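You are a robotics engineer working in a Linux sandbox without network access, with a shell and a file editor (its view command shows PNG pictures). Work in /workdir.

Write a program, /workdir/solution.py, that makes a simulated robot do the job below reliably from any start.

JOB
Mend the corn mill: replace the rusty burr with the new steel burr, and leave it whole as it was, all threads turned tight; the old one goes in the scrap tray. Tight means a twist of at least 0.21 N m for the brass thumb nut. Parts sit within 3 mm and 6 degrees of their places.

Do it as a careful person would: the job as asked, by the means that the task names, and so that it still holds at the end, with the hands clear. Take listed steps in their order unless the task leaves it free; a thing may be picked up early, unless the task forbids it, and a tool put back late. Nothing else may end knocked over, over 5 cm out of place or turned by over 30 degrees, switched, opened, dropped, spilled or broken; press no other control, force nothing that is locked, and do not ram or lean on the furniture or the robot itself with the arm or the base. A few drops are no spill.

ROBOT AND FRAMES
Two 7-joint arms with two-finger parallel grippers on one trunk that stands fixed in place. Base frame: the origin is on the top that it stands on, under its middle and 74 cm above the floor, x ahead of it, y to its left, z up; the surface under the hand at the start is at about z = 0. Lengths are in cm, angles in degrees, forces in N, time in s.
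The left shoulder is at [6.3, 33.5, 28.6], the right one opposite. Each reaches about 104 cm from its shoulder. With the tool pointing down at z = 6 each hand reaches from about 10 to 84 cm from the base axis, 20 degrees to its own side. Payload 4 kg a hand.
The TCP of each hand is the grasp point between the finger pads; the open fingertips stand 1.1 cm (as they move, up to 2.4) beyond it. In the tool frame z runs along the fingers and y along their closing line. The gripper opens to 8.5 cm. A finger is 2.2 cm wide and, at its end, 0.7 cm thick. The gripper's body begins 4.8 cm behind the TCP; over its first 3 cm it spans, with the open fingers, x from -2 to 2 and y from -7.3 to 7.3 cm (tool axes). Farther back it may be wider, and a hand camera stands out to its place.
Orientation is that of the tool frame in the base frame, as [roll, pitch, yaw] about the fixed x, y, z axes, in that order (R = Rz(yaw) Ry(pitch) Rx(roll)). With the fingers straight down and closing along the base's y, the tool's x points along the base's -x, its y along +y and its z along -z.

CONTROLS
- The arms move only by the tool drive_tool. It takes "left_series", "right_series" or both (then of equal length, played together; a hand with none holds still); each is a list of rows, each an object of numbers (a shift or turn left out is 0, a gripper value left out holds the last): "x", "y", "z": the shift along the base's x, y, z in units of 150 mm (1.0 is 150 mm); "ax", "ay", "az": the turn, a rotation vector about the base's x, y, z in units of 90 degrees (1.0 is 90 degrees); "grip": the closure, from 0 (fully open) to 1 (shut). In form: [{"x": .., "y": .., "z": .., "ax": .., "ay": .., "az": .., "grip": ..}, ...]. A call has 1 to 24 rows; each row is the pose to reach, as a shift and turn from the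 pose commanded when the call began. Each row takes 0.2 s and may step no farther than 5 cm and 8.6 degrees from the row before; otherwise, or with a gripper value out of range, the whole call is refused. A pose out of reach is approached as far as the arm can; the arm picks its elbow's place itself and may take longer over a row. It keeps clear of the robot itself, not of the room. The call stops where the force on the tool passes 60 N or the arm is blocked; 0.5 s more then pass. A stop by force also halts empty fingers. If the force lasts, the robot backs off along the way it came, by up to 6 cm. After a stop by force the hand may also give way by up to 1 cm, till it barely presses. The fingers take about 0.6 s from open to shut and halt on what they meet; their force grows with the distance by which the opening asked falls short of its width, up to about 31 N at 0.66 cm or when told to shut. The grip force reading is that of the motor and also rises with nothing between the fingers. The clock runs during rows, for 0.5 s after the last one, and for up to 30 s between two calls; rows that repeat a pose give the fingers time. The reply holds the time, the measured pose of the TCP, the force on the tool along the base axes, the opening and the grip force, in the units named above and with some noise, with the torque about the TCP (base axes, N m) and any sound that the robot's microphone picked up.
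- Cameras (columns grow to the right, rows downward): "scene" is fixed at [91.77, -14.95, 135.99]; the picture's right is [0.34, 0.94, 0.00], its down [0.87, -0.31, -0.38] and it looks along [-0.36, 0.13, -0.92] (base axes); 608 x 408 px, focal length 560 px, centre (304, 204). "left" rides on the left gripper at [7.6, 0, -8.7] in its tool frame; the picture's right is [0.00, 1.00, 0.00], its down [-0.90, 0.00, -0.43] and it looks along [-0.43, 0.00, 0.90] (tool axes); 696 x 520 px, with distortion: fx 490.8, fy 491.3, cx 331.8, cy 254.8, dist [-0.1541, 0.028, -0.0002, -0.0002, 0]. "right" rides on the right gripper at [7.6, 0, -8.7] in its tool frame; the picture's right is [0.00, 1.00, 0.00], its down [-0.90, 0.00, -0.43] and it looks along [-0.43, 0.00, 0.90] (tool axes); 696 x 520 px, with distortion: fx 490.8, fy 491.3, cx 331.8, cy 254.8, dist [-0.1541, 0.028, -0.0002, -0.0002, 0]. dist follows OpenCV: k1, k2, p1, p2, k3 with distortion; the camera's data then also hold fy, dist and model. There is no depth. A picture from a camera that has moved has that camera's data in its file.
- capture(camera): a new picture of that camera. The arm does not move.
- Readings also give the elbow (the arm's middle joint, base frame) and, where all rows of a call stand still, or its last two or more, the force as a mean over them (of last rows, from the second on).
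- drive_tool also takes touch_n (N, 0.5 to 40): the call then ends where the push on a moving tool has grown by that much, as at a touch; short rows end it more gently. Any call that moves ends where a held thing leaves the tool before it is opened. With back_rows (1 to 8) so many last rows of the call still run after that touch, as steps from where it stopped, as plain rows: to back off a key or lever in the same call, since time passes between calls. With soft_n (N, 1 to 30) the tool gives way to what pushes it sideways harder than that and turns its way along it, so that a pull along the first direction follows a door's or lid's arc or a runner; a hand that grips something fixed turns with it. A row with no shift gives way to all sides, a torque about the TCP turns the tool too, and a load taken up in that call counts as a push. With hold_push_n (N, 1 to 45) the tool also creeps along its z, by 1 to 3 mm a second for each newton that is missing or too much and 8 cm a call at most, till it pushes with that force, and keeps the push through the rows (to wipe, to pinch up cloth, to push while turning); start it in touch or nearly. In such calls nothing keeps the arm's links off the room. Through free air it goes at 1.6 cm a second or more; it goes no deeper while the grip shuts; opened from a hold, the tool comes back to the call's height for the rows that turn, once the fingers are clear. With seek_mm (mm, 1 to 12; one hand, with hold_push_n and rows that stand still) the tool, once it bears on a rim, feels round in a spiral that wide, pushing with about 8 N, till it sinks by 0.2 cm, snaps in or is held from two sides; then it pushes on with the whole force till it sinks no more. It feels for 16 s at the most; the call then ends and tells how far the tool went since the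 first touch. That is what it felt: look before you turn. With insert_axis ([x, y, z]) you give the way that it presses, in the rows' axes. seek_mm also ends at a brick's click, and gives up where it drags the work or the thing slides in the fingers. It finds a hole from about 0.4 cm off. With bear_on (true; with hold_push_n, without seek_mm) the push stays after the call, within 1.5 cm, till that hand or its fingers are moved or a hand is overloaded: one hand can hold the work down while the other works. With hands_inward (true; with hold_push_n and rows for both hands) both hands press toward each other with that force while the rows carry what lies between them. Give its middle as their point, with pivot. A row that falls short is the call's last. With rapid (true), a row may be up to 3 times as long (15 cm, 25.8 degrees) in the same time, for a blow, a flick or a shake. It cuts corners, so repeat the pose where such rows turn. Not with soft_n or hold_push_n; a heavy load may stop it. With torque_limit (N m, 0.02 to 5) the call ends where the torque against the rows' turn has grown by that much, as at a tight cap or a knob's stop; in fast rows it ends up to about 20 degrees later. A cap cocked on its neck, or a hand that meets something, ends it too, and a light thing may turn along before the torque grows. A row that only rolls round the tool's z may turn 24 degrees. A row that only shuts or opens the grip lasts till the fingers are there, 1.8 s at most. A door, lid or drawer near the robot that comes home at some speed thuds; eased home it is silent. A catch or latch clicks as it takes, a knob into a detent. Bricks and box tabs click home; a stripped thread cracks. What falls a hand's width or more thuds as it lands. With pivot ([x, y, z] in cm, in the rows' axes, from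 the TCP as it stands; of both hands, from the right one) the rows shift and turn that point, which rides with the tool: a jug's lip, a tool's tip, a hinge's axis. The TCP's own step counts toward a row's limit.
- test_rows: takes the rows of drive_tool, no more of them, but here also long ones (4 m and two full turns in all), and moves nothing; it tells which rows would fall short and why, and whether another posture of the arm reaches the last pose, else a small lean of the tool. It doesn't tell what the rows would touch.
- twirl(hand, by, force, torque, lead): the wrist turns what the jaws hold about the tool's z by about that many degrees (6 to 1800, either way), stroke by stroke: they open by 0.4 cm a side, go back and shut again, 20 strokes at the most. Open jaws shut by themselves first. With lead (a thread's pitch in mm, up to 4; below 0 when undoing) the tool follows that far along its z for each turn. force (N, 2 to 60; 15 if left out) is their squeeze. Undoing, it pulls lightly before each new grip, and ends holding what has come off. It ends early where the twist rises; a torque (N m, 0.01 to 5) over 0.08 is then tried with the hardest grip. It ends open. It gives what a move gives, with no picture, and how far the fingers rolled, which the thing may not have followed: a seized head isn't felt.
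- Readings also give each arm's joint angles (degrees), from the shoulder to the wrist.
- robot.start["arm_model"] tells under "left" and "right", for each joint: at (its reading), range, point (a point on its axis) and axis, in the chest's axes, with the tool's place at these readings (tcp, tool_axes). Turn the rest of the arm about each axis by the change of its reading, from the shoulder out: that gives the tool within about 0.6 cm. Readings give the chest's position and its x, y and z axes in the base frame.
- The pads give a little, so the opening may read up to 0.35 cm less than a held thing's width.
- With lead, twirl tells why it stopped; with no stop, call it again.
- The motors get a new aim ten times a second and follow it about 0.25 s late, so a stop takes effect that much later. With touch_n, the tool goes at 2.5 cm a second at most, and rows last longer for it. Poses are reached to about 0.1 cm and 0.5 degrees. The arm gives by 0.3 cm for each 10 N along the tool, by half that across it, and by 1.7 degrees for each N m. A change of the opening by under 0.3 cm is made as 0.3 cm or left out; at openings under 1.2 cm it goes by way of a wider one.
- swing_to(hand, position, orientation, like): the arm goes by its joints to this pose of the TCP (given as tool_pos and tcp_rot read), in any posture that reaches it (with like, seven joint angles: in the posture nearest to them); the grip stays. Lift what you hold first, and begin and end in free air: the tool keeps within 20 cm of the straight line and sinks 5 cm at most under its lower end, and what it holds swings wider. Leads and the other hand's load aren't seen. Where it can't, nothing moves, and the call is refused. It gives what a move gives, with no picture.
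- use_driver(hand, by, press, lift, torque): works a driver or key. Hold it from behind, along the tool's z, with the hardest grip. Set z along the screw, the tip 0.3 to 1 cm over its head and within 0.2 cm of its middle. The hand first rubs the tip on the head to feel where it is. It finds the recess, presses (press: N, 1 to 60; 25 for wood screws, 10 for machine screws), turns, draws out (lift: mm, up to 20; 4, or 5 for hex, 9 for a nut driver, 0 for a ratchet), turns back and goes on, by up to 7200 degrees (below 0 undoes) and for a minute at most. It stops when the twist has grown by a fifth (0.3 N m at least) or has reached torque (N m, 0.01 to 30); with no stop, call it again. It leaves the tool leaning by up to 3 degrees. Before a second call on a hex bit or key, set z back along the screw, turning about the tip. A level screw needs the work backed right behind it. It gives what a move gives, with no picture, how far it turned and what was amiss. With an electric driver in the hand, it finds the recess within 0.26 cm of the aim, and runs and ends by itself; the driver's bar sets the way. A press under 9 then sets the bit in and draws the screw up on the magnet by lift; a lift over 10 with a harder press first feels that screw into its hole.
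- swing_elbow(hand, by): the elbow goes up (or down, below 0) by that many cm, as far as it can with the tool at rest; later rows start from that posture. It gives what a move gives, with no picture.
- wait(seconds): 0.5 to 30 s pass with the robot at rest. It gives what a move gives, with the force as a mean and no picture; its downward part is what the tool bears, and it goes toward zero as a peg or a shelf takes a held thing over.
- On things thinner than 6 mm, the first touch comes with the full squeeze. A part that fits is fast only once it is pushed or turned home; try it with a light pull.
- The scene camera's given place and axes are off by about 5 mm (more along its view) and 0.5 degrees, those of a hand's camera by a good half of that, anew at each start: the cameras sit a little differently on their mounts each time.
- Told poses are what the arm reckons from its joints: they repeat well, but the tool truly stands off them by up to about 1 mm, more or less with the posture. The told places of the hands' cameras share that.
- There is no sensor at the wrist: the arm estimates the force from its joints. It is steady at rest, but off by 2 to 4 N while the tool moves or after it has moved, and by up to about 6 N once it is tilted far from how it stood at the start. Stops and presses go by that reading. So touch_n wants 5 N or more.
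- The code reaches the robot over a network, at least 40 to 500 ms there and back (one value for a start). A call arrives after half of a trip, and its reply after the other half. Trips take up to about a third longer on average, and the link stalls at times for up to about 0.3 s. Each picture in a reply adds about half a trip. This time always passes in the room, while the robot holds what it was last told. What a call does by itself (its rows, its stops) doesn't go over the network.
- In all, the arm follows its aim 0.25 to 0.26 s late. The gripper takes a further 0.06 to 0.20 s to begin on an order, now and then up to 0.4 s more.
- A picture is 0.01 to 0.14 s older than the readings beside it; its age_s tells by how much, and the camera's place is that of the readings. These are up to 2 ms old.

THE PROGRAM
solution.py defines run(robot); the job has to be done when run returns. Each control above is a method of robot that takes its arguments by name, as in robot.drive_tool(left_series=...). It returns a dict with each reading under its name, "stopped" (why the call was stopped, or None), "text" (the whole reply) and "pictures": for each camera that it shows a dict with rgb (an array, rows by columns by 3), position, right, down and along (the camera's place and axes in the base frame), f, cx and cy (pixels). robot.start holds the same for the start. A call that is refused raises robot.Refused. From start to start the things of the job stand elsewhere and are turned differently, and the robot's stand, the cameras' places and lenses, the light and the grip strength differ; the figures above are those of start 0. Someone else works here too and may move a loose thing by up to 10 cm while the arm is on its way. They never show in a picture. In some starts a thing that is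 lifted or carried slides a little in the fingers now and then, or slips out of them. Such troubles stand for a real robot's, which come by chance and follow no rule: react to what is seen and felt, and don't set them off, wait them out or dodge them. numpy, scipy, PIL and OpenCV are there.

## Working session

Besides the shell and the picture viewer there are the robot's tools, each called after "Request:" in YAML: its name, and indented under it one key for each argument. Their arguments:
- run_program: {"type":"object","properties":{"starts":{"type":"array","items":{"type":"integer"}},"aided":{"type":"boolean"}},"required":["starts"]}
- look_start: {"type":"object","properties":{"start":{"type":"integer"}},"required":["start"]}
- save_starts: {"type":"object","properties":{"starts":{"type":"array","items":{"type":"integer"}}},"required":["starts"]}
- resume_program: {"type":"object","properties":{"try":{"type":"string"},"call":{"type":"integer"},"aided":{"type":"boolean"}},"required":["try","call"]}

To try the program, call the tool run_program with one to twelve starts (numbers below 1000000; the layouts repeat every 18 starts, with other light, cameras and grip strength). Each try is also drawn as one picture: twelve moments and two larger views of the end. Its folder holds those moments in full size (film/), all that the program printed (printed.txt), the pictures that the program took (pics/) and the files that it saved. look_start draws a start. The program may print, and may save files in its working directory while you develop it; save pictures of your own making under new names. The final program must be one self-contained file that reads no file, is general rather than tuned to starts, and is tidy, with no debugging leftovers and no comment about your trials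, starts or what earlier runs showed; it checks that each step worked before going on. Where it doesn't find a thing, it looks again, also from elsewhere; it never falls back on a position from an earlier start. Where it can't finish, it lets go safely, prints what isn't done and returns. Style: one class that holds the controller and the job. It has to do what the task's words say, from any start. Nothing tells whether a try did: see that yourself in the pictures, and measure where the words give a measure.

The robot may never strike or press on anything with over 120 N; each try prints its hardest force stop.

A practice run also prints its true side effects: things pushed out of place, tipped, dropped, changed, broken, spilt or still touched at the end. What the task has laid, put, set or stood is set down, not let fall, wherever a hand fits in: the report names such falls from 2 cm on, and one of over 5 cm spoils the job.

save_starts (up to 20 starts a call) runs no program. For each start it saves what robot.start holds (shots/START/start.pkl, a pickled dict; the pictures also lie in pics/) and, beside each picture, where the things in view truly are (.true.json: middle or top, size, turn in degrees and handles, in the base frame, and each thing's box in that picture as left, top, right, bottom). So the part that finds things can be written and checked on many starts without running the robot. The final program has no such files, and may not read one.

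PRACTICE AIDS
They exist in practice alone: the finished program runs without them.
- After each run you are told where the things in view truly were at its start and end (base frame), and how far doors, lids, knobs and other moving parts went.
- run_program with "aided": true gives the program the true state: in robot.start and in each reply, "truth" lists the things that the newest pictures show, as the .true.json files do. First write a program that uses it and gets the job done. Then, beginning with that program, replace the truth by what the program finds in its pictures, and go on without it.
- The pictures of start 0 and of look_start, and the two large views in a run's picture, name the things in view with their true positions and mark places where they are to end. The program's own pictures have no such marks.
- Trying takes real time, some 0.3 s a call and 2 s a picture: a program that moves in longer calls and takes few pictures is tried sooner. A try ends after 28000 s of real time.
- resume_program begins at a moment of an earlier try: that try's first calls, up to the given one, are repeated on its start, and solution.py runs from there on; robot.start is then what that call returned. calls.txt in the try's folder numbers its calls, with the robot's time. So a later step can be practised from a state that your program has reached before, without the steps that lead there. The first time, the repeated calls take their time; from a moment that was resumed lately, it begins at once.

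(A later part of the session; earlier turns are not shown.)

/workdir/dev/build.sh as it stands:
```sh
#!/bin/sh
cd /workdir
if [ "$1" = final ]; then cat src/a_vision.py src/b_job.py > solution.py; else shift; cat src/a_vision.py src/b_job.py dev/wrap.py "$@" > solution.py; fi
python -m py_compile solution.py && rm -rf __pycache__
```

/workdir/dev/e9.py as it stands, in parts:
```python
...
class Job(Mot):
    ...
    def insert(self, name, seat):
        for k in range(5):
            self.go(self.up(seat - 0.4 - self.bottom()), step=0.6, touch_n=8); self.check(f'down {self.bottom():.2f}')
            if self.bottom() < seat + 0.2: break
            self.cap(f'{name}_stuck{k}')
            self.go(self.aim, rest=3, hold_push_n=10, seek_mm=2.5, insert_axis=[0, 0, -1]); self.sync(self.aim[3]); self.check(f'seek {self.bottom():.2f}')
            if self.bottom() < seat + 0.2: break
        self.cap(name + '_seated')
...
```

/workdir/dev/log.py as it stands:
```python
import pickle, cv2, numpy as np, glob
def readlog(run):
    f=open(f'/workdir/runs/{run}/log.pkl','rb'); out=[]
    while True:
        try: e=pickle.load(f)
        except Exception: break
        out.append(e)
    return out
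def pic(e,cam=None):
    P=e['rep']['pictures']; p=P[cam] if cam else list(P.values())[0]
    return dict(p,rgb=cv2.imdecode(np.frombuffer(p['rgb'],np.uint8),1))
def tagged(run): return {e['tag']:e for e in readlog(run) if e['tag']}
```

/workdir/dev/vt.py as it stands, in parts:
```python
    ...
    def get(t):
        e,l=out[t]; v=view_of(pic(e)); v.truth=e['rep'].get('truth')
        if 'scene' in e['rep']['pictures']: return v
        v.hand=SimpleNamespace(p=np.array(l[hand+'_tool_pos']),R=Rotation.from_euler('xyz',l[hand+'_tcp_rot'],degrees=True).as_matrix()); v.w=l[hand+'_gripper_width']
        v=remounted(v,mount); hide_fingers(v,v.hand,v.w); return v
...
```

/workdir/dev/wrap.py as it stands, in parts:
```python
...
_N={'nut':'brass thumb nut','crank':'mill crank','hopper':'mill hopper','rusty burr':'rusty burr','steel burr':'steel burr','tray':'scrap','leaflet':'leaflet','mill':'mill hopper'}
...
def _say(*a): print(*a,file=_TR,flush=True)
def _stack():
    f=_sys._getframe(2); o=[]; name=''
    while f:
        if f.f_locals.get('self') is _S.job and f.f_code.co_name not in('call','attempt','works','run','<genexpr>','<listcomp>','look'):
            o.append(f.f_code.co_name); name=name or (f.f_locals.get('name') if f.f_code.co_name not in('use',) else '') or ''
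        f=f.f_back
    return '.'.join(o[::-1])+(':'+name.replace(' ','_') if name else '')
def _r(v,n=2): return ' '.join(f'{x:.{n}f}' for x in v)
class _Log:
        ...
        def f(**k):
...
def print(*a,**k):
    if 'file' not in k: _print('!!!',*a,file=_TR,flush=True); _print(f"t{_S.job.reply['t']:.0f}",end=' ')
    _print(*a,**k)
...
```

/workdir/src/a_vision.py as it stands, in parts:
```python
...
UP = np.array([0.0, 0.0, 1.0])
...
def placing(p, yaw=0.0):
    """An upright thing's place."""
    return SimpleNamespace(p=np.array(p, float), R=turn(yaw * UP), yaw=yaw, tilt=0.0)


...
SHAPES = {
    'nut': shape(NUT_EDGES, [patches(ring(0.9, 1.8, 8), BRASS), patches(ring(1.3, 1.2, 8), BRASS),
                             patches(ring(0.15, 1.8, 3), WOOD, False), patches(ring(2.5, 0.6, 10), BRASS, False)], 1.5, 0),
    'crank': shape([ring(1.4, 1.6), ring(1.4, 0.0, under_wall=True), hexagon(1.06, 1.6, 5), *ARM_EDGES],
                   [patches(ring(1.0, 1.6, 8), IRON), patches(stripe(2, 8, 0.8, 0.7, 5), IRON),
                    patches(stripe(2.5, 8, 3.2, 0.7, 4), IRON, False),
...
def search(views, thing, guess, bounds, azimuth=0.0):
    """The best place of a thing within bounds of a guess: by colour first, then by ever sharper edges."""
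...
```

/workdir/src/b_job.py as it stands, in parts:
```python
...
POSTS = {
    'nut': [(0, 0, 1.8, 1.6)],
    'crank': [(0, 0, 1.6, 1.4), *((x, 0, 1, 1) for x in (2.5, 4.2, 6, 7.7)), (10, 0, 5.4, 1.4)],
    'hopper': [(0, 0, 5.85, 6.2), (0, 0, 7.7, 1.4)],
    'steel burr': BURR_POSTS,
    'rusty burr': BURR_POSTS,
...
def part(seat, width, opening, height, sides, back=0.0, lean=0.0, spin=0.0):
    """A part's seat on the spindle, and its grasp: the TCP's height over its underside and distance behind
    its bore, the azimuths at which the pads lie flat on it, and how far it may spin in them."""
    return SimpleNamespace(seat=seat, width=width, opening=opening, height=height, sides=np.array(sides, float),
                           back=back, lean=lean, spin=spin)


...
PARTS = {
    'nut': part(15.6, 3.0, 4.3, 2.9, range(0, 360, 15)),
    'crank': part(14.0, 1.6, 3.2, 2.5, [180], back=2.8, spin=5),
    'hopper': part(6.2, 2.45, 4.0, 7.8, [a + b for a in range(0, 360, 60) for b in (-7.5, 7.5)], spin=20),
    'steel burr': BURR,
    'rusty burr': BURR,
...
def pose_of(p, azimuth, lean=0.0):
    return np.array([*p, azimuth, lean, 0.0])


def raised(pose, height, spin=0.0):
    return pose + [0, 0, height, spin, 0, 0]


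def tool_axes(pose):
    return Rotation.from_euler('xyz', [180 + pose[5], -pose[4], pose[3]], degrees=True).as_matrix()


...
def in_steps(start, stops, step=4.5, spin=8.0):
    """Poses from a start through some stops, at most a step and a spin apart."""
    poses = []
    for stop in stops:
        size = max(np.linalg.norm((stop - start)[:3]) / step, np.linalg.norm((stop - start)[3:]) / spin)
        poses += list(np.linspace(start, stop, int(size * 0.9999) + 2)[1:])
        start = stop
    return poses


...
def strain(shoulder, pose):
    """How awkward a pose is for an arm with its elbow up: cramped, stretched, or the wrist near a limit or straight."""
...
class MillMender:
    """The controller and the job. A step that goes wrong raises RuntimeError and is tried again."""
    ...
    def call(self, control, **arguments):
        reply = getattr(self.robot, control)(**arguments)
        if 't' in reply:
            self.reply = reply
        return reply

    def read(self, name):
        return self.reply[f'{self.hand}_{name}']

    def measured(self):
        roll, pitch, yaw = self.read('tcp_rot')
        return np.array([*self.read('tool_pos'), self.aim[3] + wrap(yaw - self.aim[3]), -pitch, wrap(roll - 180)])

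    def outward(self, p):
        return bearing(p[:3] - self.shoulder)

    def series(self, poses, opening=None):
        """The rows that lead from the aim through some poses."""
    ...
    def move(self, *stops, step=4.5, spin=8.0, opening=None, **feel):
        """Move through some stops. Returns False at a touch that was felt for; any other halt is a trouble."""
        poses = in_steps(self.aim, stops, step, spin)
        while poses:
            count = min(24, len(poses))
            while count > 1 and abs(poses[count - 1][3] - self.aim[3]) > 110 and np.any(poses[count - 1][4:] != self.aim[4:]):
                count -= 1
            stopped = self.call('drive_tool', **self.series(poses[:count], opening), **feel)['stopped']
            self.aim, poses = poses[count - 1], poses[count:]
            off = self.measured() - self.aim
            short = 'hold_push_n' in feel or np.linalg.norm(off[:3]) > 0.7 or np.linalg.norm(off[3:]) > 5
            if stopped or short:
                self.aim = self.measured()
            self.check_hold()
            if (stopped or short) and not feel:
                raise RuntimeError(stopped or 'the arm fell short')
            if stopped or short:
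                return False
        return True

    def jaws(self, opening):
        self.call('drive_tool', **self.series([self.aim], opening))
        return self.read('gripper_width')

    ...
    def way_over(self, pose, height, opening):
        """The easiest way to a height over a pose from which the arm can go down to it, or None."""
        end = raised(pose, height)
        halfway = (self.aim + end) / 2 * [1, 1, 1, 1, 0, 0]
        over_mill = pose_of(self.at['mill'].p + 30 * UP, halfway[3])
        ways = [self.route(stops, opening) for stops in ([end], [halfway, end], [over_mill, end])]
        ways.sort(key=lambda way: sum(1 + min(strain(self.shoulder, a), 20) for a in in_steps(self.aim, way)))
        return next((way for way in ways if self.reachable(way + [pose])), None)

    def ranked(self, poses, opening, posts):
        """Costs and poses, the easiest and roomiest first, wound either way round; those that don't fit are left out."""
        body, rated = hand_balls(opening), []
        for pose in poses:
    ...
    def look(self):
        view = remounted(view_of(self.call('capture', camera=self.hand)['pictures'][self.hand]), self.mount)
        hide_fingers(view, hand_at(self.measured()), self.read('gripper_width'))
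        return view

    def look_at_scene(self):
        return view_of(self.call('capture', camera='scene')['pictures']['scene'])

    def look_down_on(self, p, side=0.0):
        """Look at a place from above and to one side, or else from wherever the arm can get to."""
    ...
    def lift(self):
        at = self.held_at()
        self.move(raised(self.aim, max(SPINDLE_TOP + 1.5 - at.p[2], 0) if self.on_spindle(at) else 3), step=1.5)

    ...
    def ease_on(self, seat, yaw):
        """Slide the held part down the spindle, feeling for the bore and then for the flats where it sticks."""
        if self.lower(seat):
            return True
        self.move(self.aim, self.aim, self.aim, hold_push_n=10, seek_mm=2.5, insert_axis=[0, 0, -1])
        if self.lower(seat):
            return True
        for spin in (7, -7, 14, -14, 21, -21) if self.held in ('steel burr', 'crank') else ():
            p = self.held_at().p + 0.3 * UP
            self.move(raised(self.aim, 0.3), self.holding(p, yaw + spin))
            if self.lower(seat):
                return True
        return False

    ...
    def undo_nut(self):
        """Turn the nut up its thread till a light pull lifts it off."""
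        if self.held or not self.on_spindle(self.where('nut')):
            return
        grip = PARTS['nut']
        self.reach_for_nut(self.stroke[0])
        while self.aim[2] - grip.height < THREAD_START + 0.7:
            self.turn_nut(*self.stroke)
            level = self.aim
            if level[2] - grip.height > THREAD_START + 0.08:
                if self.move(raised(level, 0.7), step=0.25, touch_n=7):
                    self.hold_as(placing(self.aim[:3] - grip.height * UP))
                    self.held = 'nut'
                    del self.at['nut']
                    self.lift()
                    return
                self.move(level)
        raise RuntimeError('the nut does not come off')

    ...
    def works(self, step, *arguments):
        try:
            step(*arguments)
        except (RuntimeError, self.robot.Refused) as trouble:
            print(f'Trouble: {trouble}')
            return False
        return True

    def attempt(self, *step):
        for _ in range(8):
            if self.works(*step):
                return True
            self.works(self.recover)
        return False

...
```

View /workdir/view/a.png

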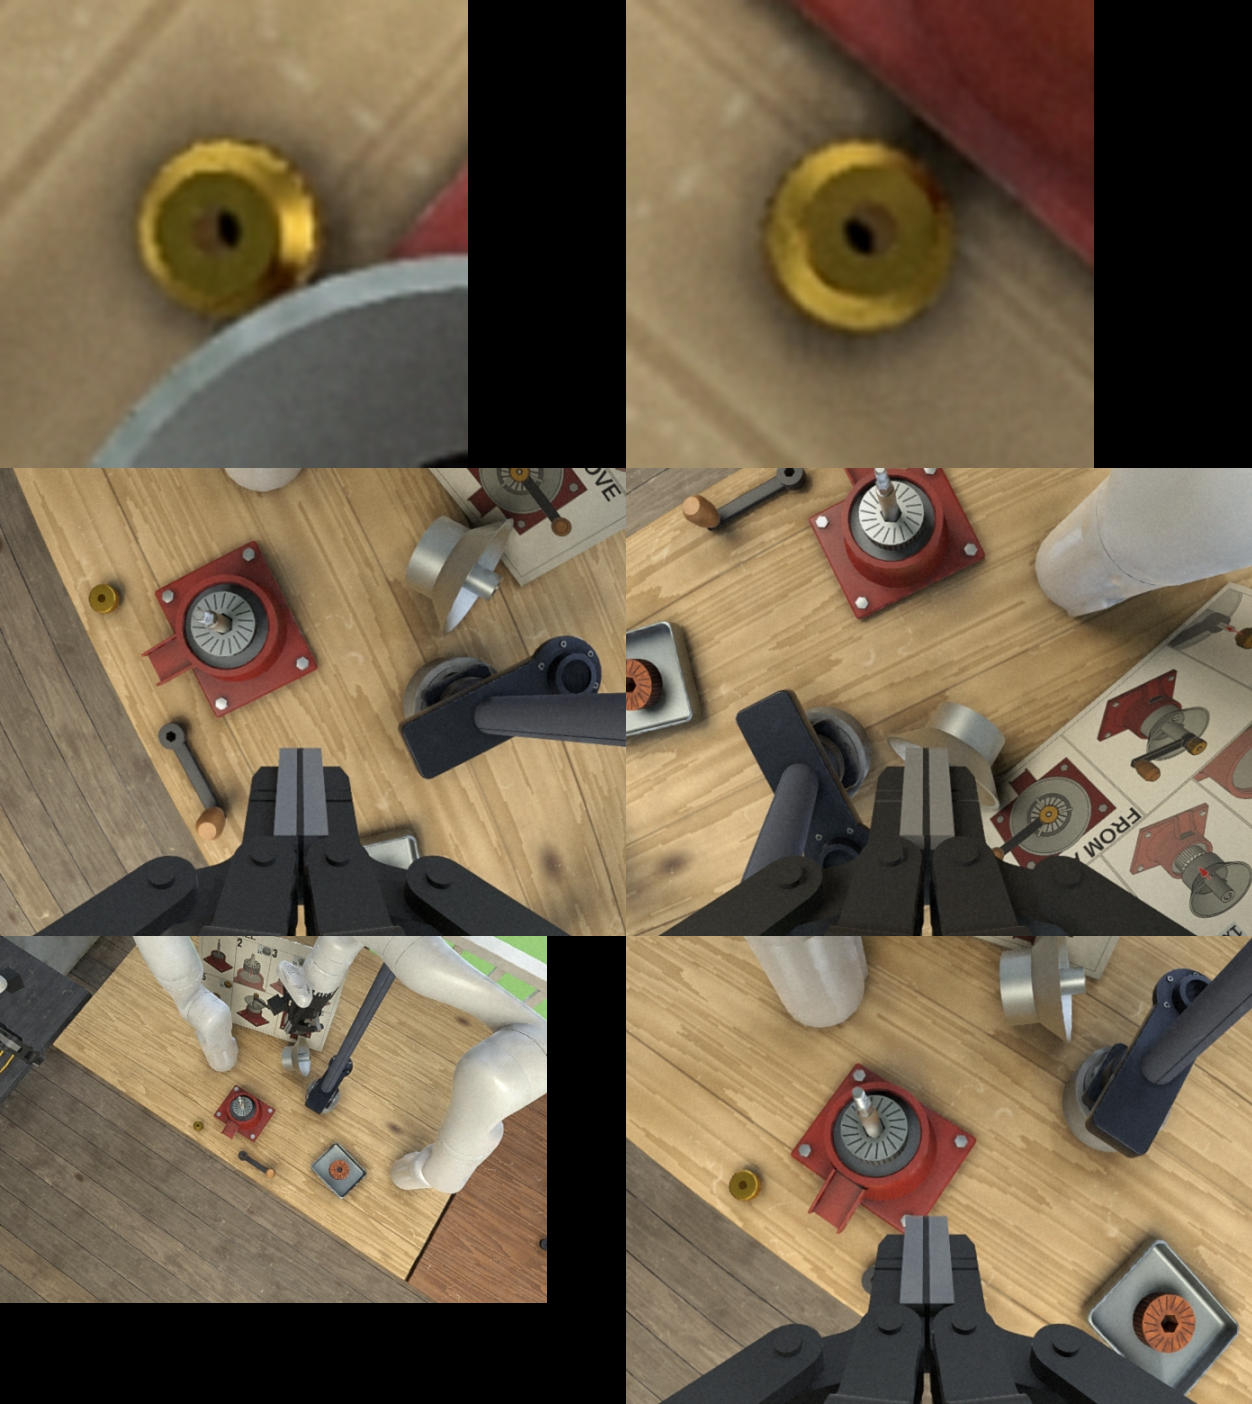

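```bash
cd /workdir
cd dev && python - <<'E'
from log import *
for e in readlog('011_start22'):
    r=e['rep']
    if r.get('pictures') or e['n'] in(50,51,52,53): print(e['n'],e['tag'],[t['name'][:9] for t in r.get('truth') or []], 'truth' in r)
E
ls ../runs/011_start22/film; cat ../runs/011_start22/calls.txt | tail -32 | head -12
```

```text
0 start ['steel bur', 'mill hopp', 'mill cran', 'brass thu', 'rusty bur', 'scrap', 'leaflet'] True
3 measure_mill ['steel bur', 'mill hopp', 'mill cran', 'brass thu', 'rusty bur', 'scrap'] True
6 measure_mill ['steel bur', 'mill hopp', 'mill cran', 'brass thu', 'rusty bur', 'scrap', 'scrap tra'] True
8 measure_mill ['steel bur', 'mill hopp', 'mill cran', 'brass thu', 'rusty bur', 'scrap', 'scrap tra'] True
10 measure_mill ['steel bur', 'mill hopp', 'mill cran', 'brass thu', 'rusty bur', 'scrap', 'scrap tra', 'leaflet'] True
12 measure_mill ['steel bur', 'mill hopp', 'mill cran', 'brass thu', 'rusty bur', 'scrap', 'scrap tra', 'leaflet'] True
14 undo_nut.reach_for_nut.reach_for.confirm:nut ['steel bur', 'mill hopp', 'mill cran', 'brass thu', 'rusty bur', 'scrap', 'scrap tra'] True
16 undo_nut.reach_for_nut.reach_for.confirm:nut ['steel bur', 'mill hopp', 'mill cran', 'brass thu', 'rusty bur', 'scrap', 'scrap tra', 'leaflet'] True
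50 undo_nut.lift.move ['steel bur', 'mill hopp', 'mill cran', 'brass thu', 'rusty bur', 'scrap', 'scrap tra', 'leaflet'] True
50 lay_aside.carry.travel.way_over.reachable:nut ['steel bur', 'mill hopp', 'mill cran', 'brass thu', 'rusty bur', 'scrap', 'scrap tra', 'leaflet'] True
51 lay_aside.carry.travel.move:nut [] True
52 recover.jaws [] True
53 recover.move [] True
53 lay_aside.where.look_down_on.travel.way_over.reachable:nut [] True
55 lay_aside.where.look_down_on:nut [] True
57 lay_aside.where.look_down_on:nut [] True
58 lay_aside.where.look_at_scene:nut [] True
60 lay_aside.where.look_down_on:nut [] True
00_0s.png
01_15s.png
02_27s.png
03_44s.png
04_55s.png
05_66s.png
06_78s.png
07_90s.png
08_101s.png
09_123s.png
10_135s.png
11_153s.png
47 101.0 s drive_tool
48 105.6 s drive_tool
49 106.8 s drive_tool
50 111.4 s drive_tool
51 112.8 s drive_tool
52 117.4 s drive_tool
53 118.4 s drive_tool
54 122.9 s drive_tool
55 124.1 s drive_tool
56 125.1 s drive_tool
57 125.2 s test_rows
58 127.7 s drive_tool
```

View /workdir/runs/011_start22/film.png

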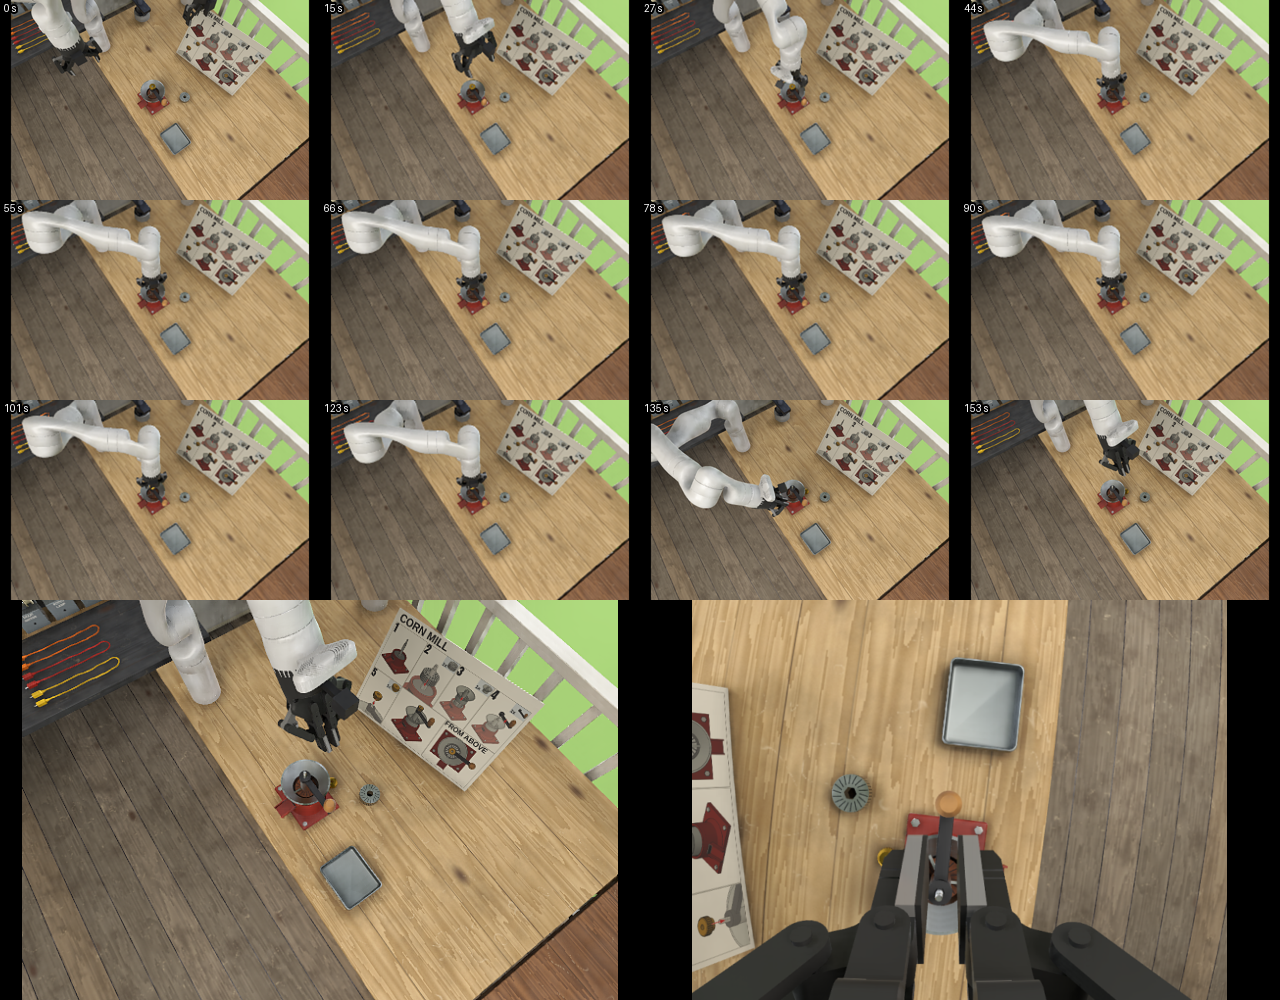

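```bash
cd /workdir && python - <<'E'
b=open('src/b_job.py').read()
def rep(s,o,n):
    assert s.count(o)==1,(s.count(o),o); return s.replace(o,n)
b=rep(b,"""        ways.sort(key=lambda way: sum(1 + min(strain(self.shoulder, a), 20) for a in in_steps(self.aim, way)))
""","""        ways.sort(key=lambda way: sum(1 + min(strain(self.shoulder, a), 20) for a in in_steps(self.aim, way)))
        if self.held:
            # Going straight up and down leaves only the clear top under a part.
            top = max(stop[2] for stop in ways[0])
            ways.insert(0, [*(raised(stop, top - stop[2]) for stop in (self.aim, *ways[0])), end])
""")
b=rep(b,"""                    del self.at['nut']
                    self.lift()
                    return
""","""                    del self.at['nut']
                    return
""")
b=rep(b,"""        size = max(np.linalg.norm((stop - start)[:3]) / step, np.linalg.norm((stop - start)[3:]) / spin)
        poses += list(np.linspace(start, stop, int(size * 0.9999) + 2)[1:])
        start = stop
    return poses
""","""        size = max(np.linalg.norm((stop - start)[:3]) / step, np.linalg.norm((stop - start)[3:]) / spin)
        poses += list(np.linspace(start, stop, int(np.ceil(size - 0.001)) + 1)[1:])
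        start = stop
    return poses or [start]
""")
b=rep(b,"""        self.move(self.aim, self.aim, self.aim, hold_push_n=10, seek_mm=2.5, insert_axis=[0, 0, -1])
""","""        self.call('drive_tool', **self.series([self.aim] * 3), hold_push_n=10, seek_mm=2.5, insert_axis=[0, 0, -1])
        self.aim = self.measured()
""")
b=rep(b,"short = 'hold_push_n' in feel or np.linalg.norm(off[:3])","short = np.linalg.norm(off[:3])")
open('src/b_job.py','w').write(b)
E
cat > dev/x_drop.py <<'E'

# ---- experiment: drop each part on purpose and photograph it
import os as _os
_NUM=int(_os.getcwd().rsplit('start',1)[-1]) if 'start' in _os.getcwd() else int(_os.environ.get('S',0))
_S.drop=None
_series=MillMender.series
def _series2(self,poses,opening=None):
    out=_series(self,poses,opening)
    if _S.drop is not None and _sys._getframe(1).f_code.co_name=='move' and 'carry' in _stack():
        rows=out[f'{self.hand}_series']; k=min(_S.drop,len(rows)-1); _S.drop=None
        for r in rows[k:]: r['grip']=float(1-(PARTS[self.held].width+0.8)/8.53)
        del rows[k+5:]; _say('   DROP',self.held,'row',k,_r(poses[k]))
        self.held=None; self.call('drive_tool',**out); self.aim=self.measured(); raise RuntimeError('dropped')
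    return out
MillMender.series=_series2
def _photo(J,name):
    mill=J.at['mill']; J.works(J.recover); J.jaws(8.5)
    vs=[J.look_down_on(mill.p+5*UP,s) for s in (70,-70)]; J.look_at_scene()
    t=[x for x in _S.truth or [] if x['name']==_N[name]]; _say('   TRUE',name,t,'mill',_r(mill.p),round(mill.yaw))
    if t: p=np.array(t[0]['centre'])
    else:
        fs=[search([v],SHAPES[name],placing(mill.p),[25,25,0,0,0,180]) for v in vs]; p=max(fs,key=lambda f:f.colours+f.edges).p
    _say('   AT',name,_r((p-mill.p)@mill.R))
    if np.linalg.norm((p-mill.p)[:2])>5 and p[2]>-5: J.at['junk '+name]=placing(p*[1,1,0]); POSTS['junk '+name]=[(0,0,{'hopper':12,'crank':5.5}.get(name,3),{'hopper':7,'crank':6}.get(name,2.5))]
    if p[2]>-5:
        for s in (0,80,-80):
            poses=[pose_of(p,J.outward(p)+s+a,l) for a in(0,-25,25) for l in(0,15,30)]
            if J.works(J.travel,[q-np.pad(13*tool_axes(q)[:,2],(0,3)) for q in poses]): J.look()
    return p
def run(robot):
    _S.job=J=MillMender(_Log(robot)); rng=np.random.default_rng(_NUM)
    for step in (J.find_mill,J.measure_mill,J.make_room,J.undo_nut): J.attempt(step)
    for name,k in (('nut',_NUM%4),('crank',rng.integers(0,4)),('hopper',rng.integers(0,4)),('rusty burr',rng.integers(0,4)),('steel burr',rng.integers(1,6))):
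        _S.drop=k
        J.works(*((J.scrap,) if name=='rusty burr' else (J.install,name) if name=='steel burr' else (J.lay_aside,name)))
        if _S.drop is not None or J.held: _say('   NOT DROPPED',name); break
        p=_photo(J,name)
        if name=='crank' and p[2]>8 or name=='hopper' and p[2]>8:
            J.at[name]=placing(J.at['mill'].p+PARTS[name].seat*UP,J.at['mill'].yaw); J.mislaid.add(name)
            if p[2]<PARTS[name].seat or not J.works(J.lay_aside,name): break
    print('end')
E
sh dev/build.sh dev dev/x_drop.py && S=2 python dev/dry.py 2 | tail -5; grep -A3 DROP /tmp/dry2/trace.txt | cut -c1-150 | head -20
```

```text
t101 Trouble: dropped
t132 Trouble: dropped
t183 Trouble: dropped
t205 Trouble: the fingers did not close on the hopper
t205 end
   DROP nut row 2 43.61 5.48 21.60 185.29 -0.00 0.00
50 t101 lay_aside.carry.travel.move._series2:nut  [34.50 7.30 17.80 | 176 -0.0 0.0] F0 0 -0 Mz0.0 w3.8000000000000003 J0 0 0 0 0 0 0 e68  
!!! Trouble: dropped
51 t103 recover.move  [34.50 7.30 24.80 | 176 -0.0 0.0] F0 0 -0 Mz0.0 w3.8000000000000003 J0 0 0 0 0 0 0 e68  
--
   DROP crank row 3 50.57 3.81 21.20 -111.52 0.00 -0.00
74 t132 lay_aside.carry.travel.move._series2:crank  [49.36 0.51 21.20 | -80 0.0 -0.0] F0 0 -0 Mz0.0 w2.400000000000001 J0 0 0 0 0 0 0 e68  
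!!! Trouble: dropped
75 t133 recover.move  [49.36 0.51 28.20 | -80 0.0 -0.0] F0 0 -0 Mz0.0 w2.400000000000001 J0 0 0 0 0 0 0 e68  
--
   DROP hopper row 1 46.00 2.45 26.50 52.50 -0.00 -0.00
118 t183 lay_aside.carry.travel.move._series2:hopper  [32.50 -4.70 26.50 | 53 -0.0 -0.0] F0 0 -0 Mz0.0 w3.2500000000000004 J0 0 0 0 0 0 0 e68  
!!! Trouble: dropped
119 t184 jaws  [32.50 -4.70 26.50 | 53 -0.0 -0.0] F0 0 -0 Mz0.0 w8.5 J0 0 0 0 0 0 0 e68  
```

```bash
cd /workdir; ls; wc -l src/*.py dev/x_drop.py solution.py; cat dev/x_drop.py; cat dev/build.sh
```

```text
dev
pics
runs
shots
solution.py
src
start0
view
   325 src/a_vision.py
   793 src/b_job.py
    41 dev/x_drop.py
  1228 solution.py
  2387 total

# ---- experiment: drop each part on purpose and photograph it
import os as _os
_NUM=int(_os.getcwd().rsplit('start',1)[-1]) if 'start' in _os.getcwd() else int(_os.environ.get('S',0))
_S.drop=None
_series=MillMender.series
def _series2(self,poses,opening=None):
    out=_series(self,poses,opening)
    if _S.drop is not None and _sys._getframe(1).f_code.co_name=='move' and 'carry' in _stack():
        rows=out[f'{self.hand}_series']; k=min(_S.drop,len(rows)-1); _S.drop=None
        for r in rows[k:]: r['grip']=float(1-(PARTS[self.held].width+0.8)/8.53)
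        del rows[k+5:]; _say('   DROP',self.held,'row',k,_r(poses[k]))
        self.held=None; self.call('drive_tool',**out); self.aim=self.measured(); raise RuntimeError('dropped')
    return out
MillMender.series=_series2
def _photo(J,name):
    mill=J.at['mill']; J.works(J.recover); J.jaws(8.5)
    vs=[J.look_down_on(mill.p+5*UP,s) for s in (70,-70)]; J.look_at_scene()
    t=[x for x in _S.truth or [] if x['name']==_N[name]]; _say('   TRUE',name,t,'mill',_r(mill.p),round(mill.yaw))
    if t: p=np.array(t[0]['centre'])
    else:
        fs=[search([v],SHAPES[name],placing(mill.p),[25,25,0,0,0,180]) for v in vs]; p=max(fs,key=lambda f:f.colours+f.edges).p
    _say('   AT',name,_r((p-mill.p)@mill.R))
    if np.linalg.norm((p-mill.p)[:2])>5 and p[2]>-5: J.at['junk '+name]=placing(p*[1,1,0]); POSTS['junk '+name]=[(0,0,{'hopper':12,'crank':5.5}.get(name,3),{'hopper':7,'crank':6}.get(name,2.5))]
    if p[2]>-5:
        for s in (0,80,-80):
            poses=[pose_of(p,J.outward(p)+s+a,l) for a in(0,-25,25) for l in(0,15,30)]
            if J.works(J.travel,[q-np.pad(13*tool_axes(q)[:,2],(0,3)) for q in poses]): J.look()
    return p
def run(robot):
    _S.job=J=MillMender(_Log(robot)); rng=np.random.default_rng(_NUM)
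    for step in (J.find_mill,J.measure_mill,J.make_room,J.undo_nut): J.attempt(step)
    for name,k in (('nut',_NUM%4),('crank',rng.integers(0,4)),('hopper',rng.integers(0,4)),('rusty burr',rng.integers(0,4)),('steel burr',rng.integers(1,6))):
        _S.drop=k
        J.works(*((J.scrap,) if name=='rusty burr' else (J.install,name) if name=='steel burr' else (J.lay_aside,name)))
        if _S.drop is not None or J.held: _say('   NOT DROPPED',name); break
        p=_photo(J,name)
        if name=='crank' and p[2]>8 or name=='hopper' and p[2]>8:
            J.at[name]=placing(J.at['mill'].p+PARTS[name].seat*UP,J.at['mill'].yaw); J.mislaid.add(name)
            if p[2]<PARTS[name].seat or not J.works(J.lay_aside,name): break
    print('end')
#!/bin/sh
cd /workdir
if [ "$1" = final ]; then cat src/a_vision.py src/b_job.py > solution.py; else shift; cat src/a_vision.py src/b_job.py dev/wrap.py "$@" > solution.py; fi
python -m py_compile solution.py && rm -rf __pycache__
```

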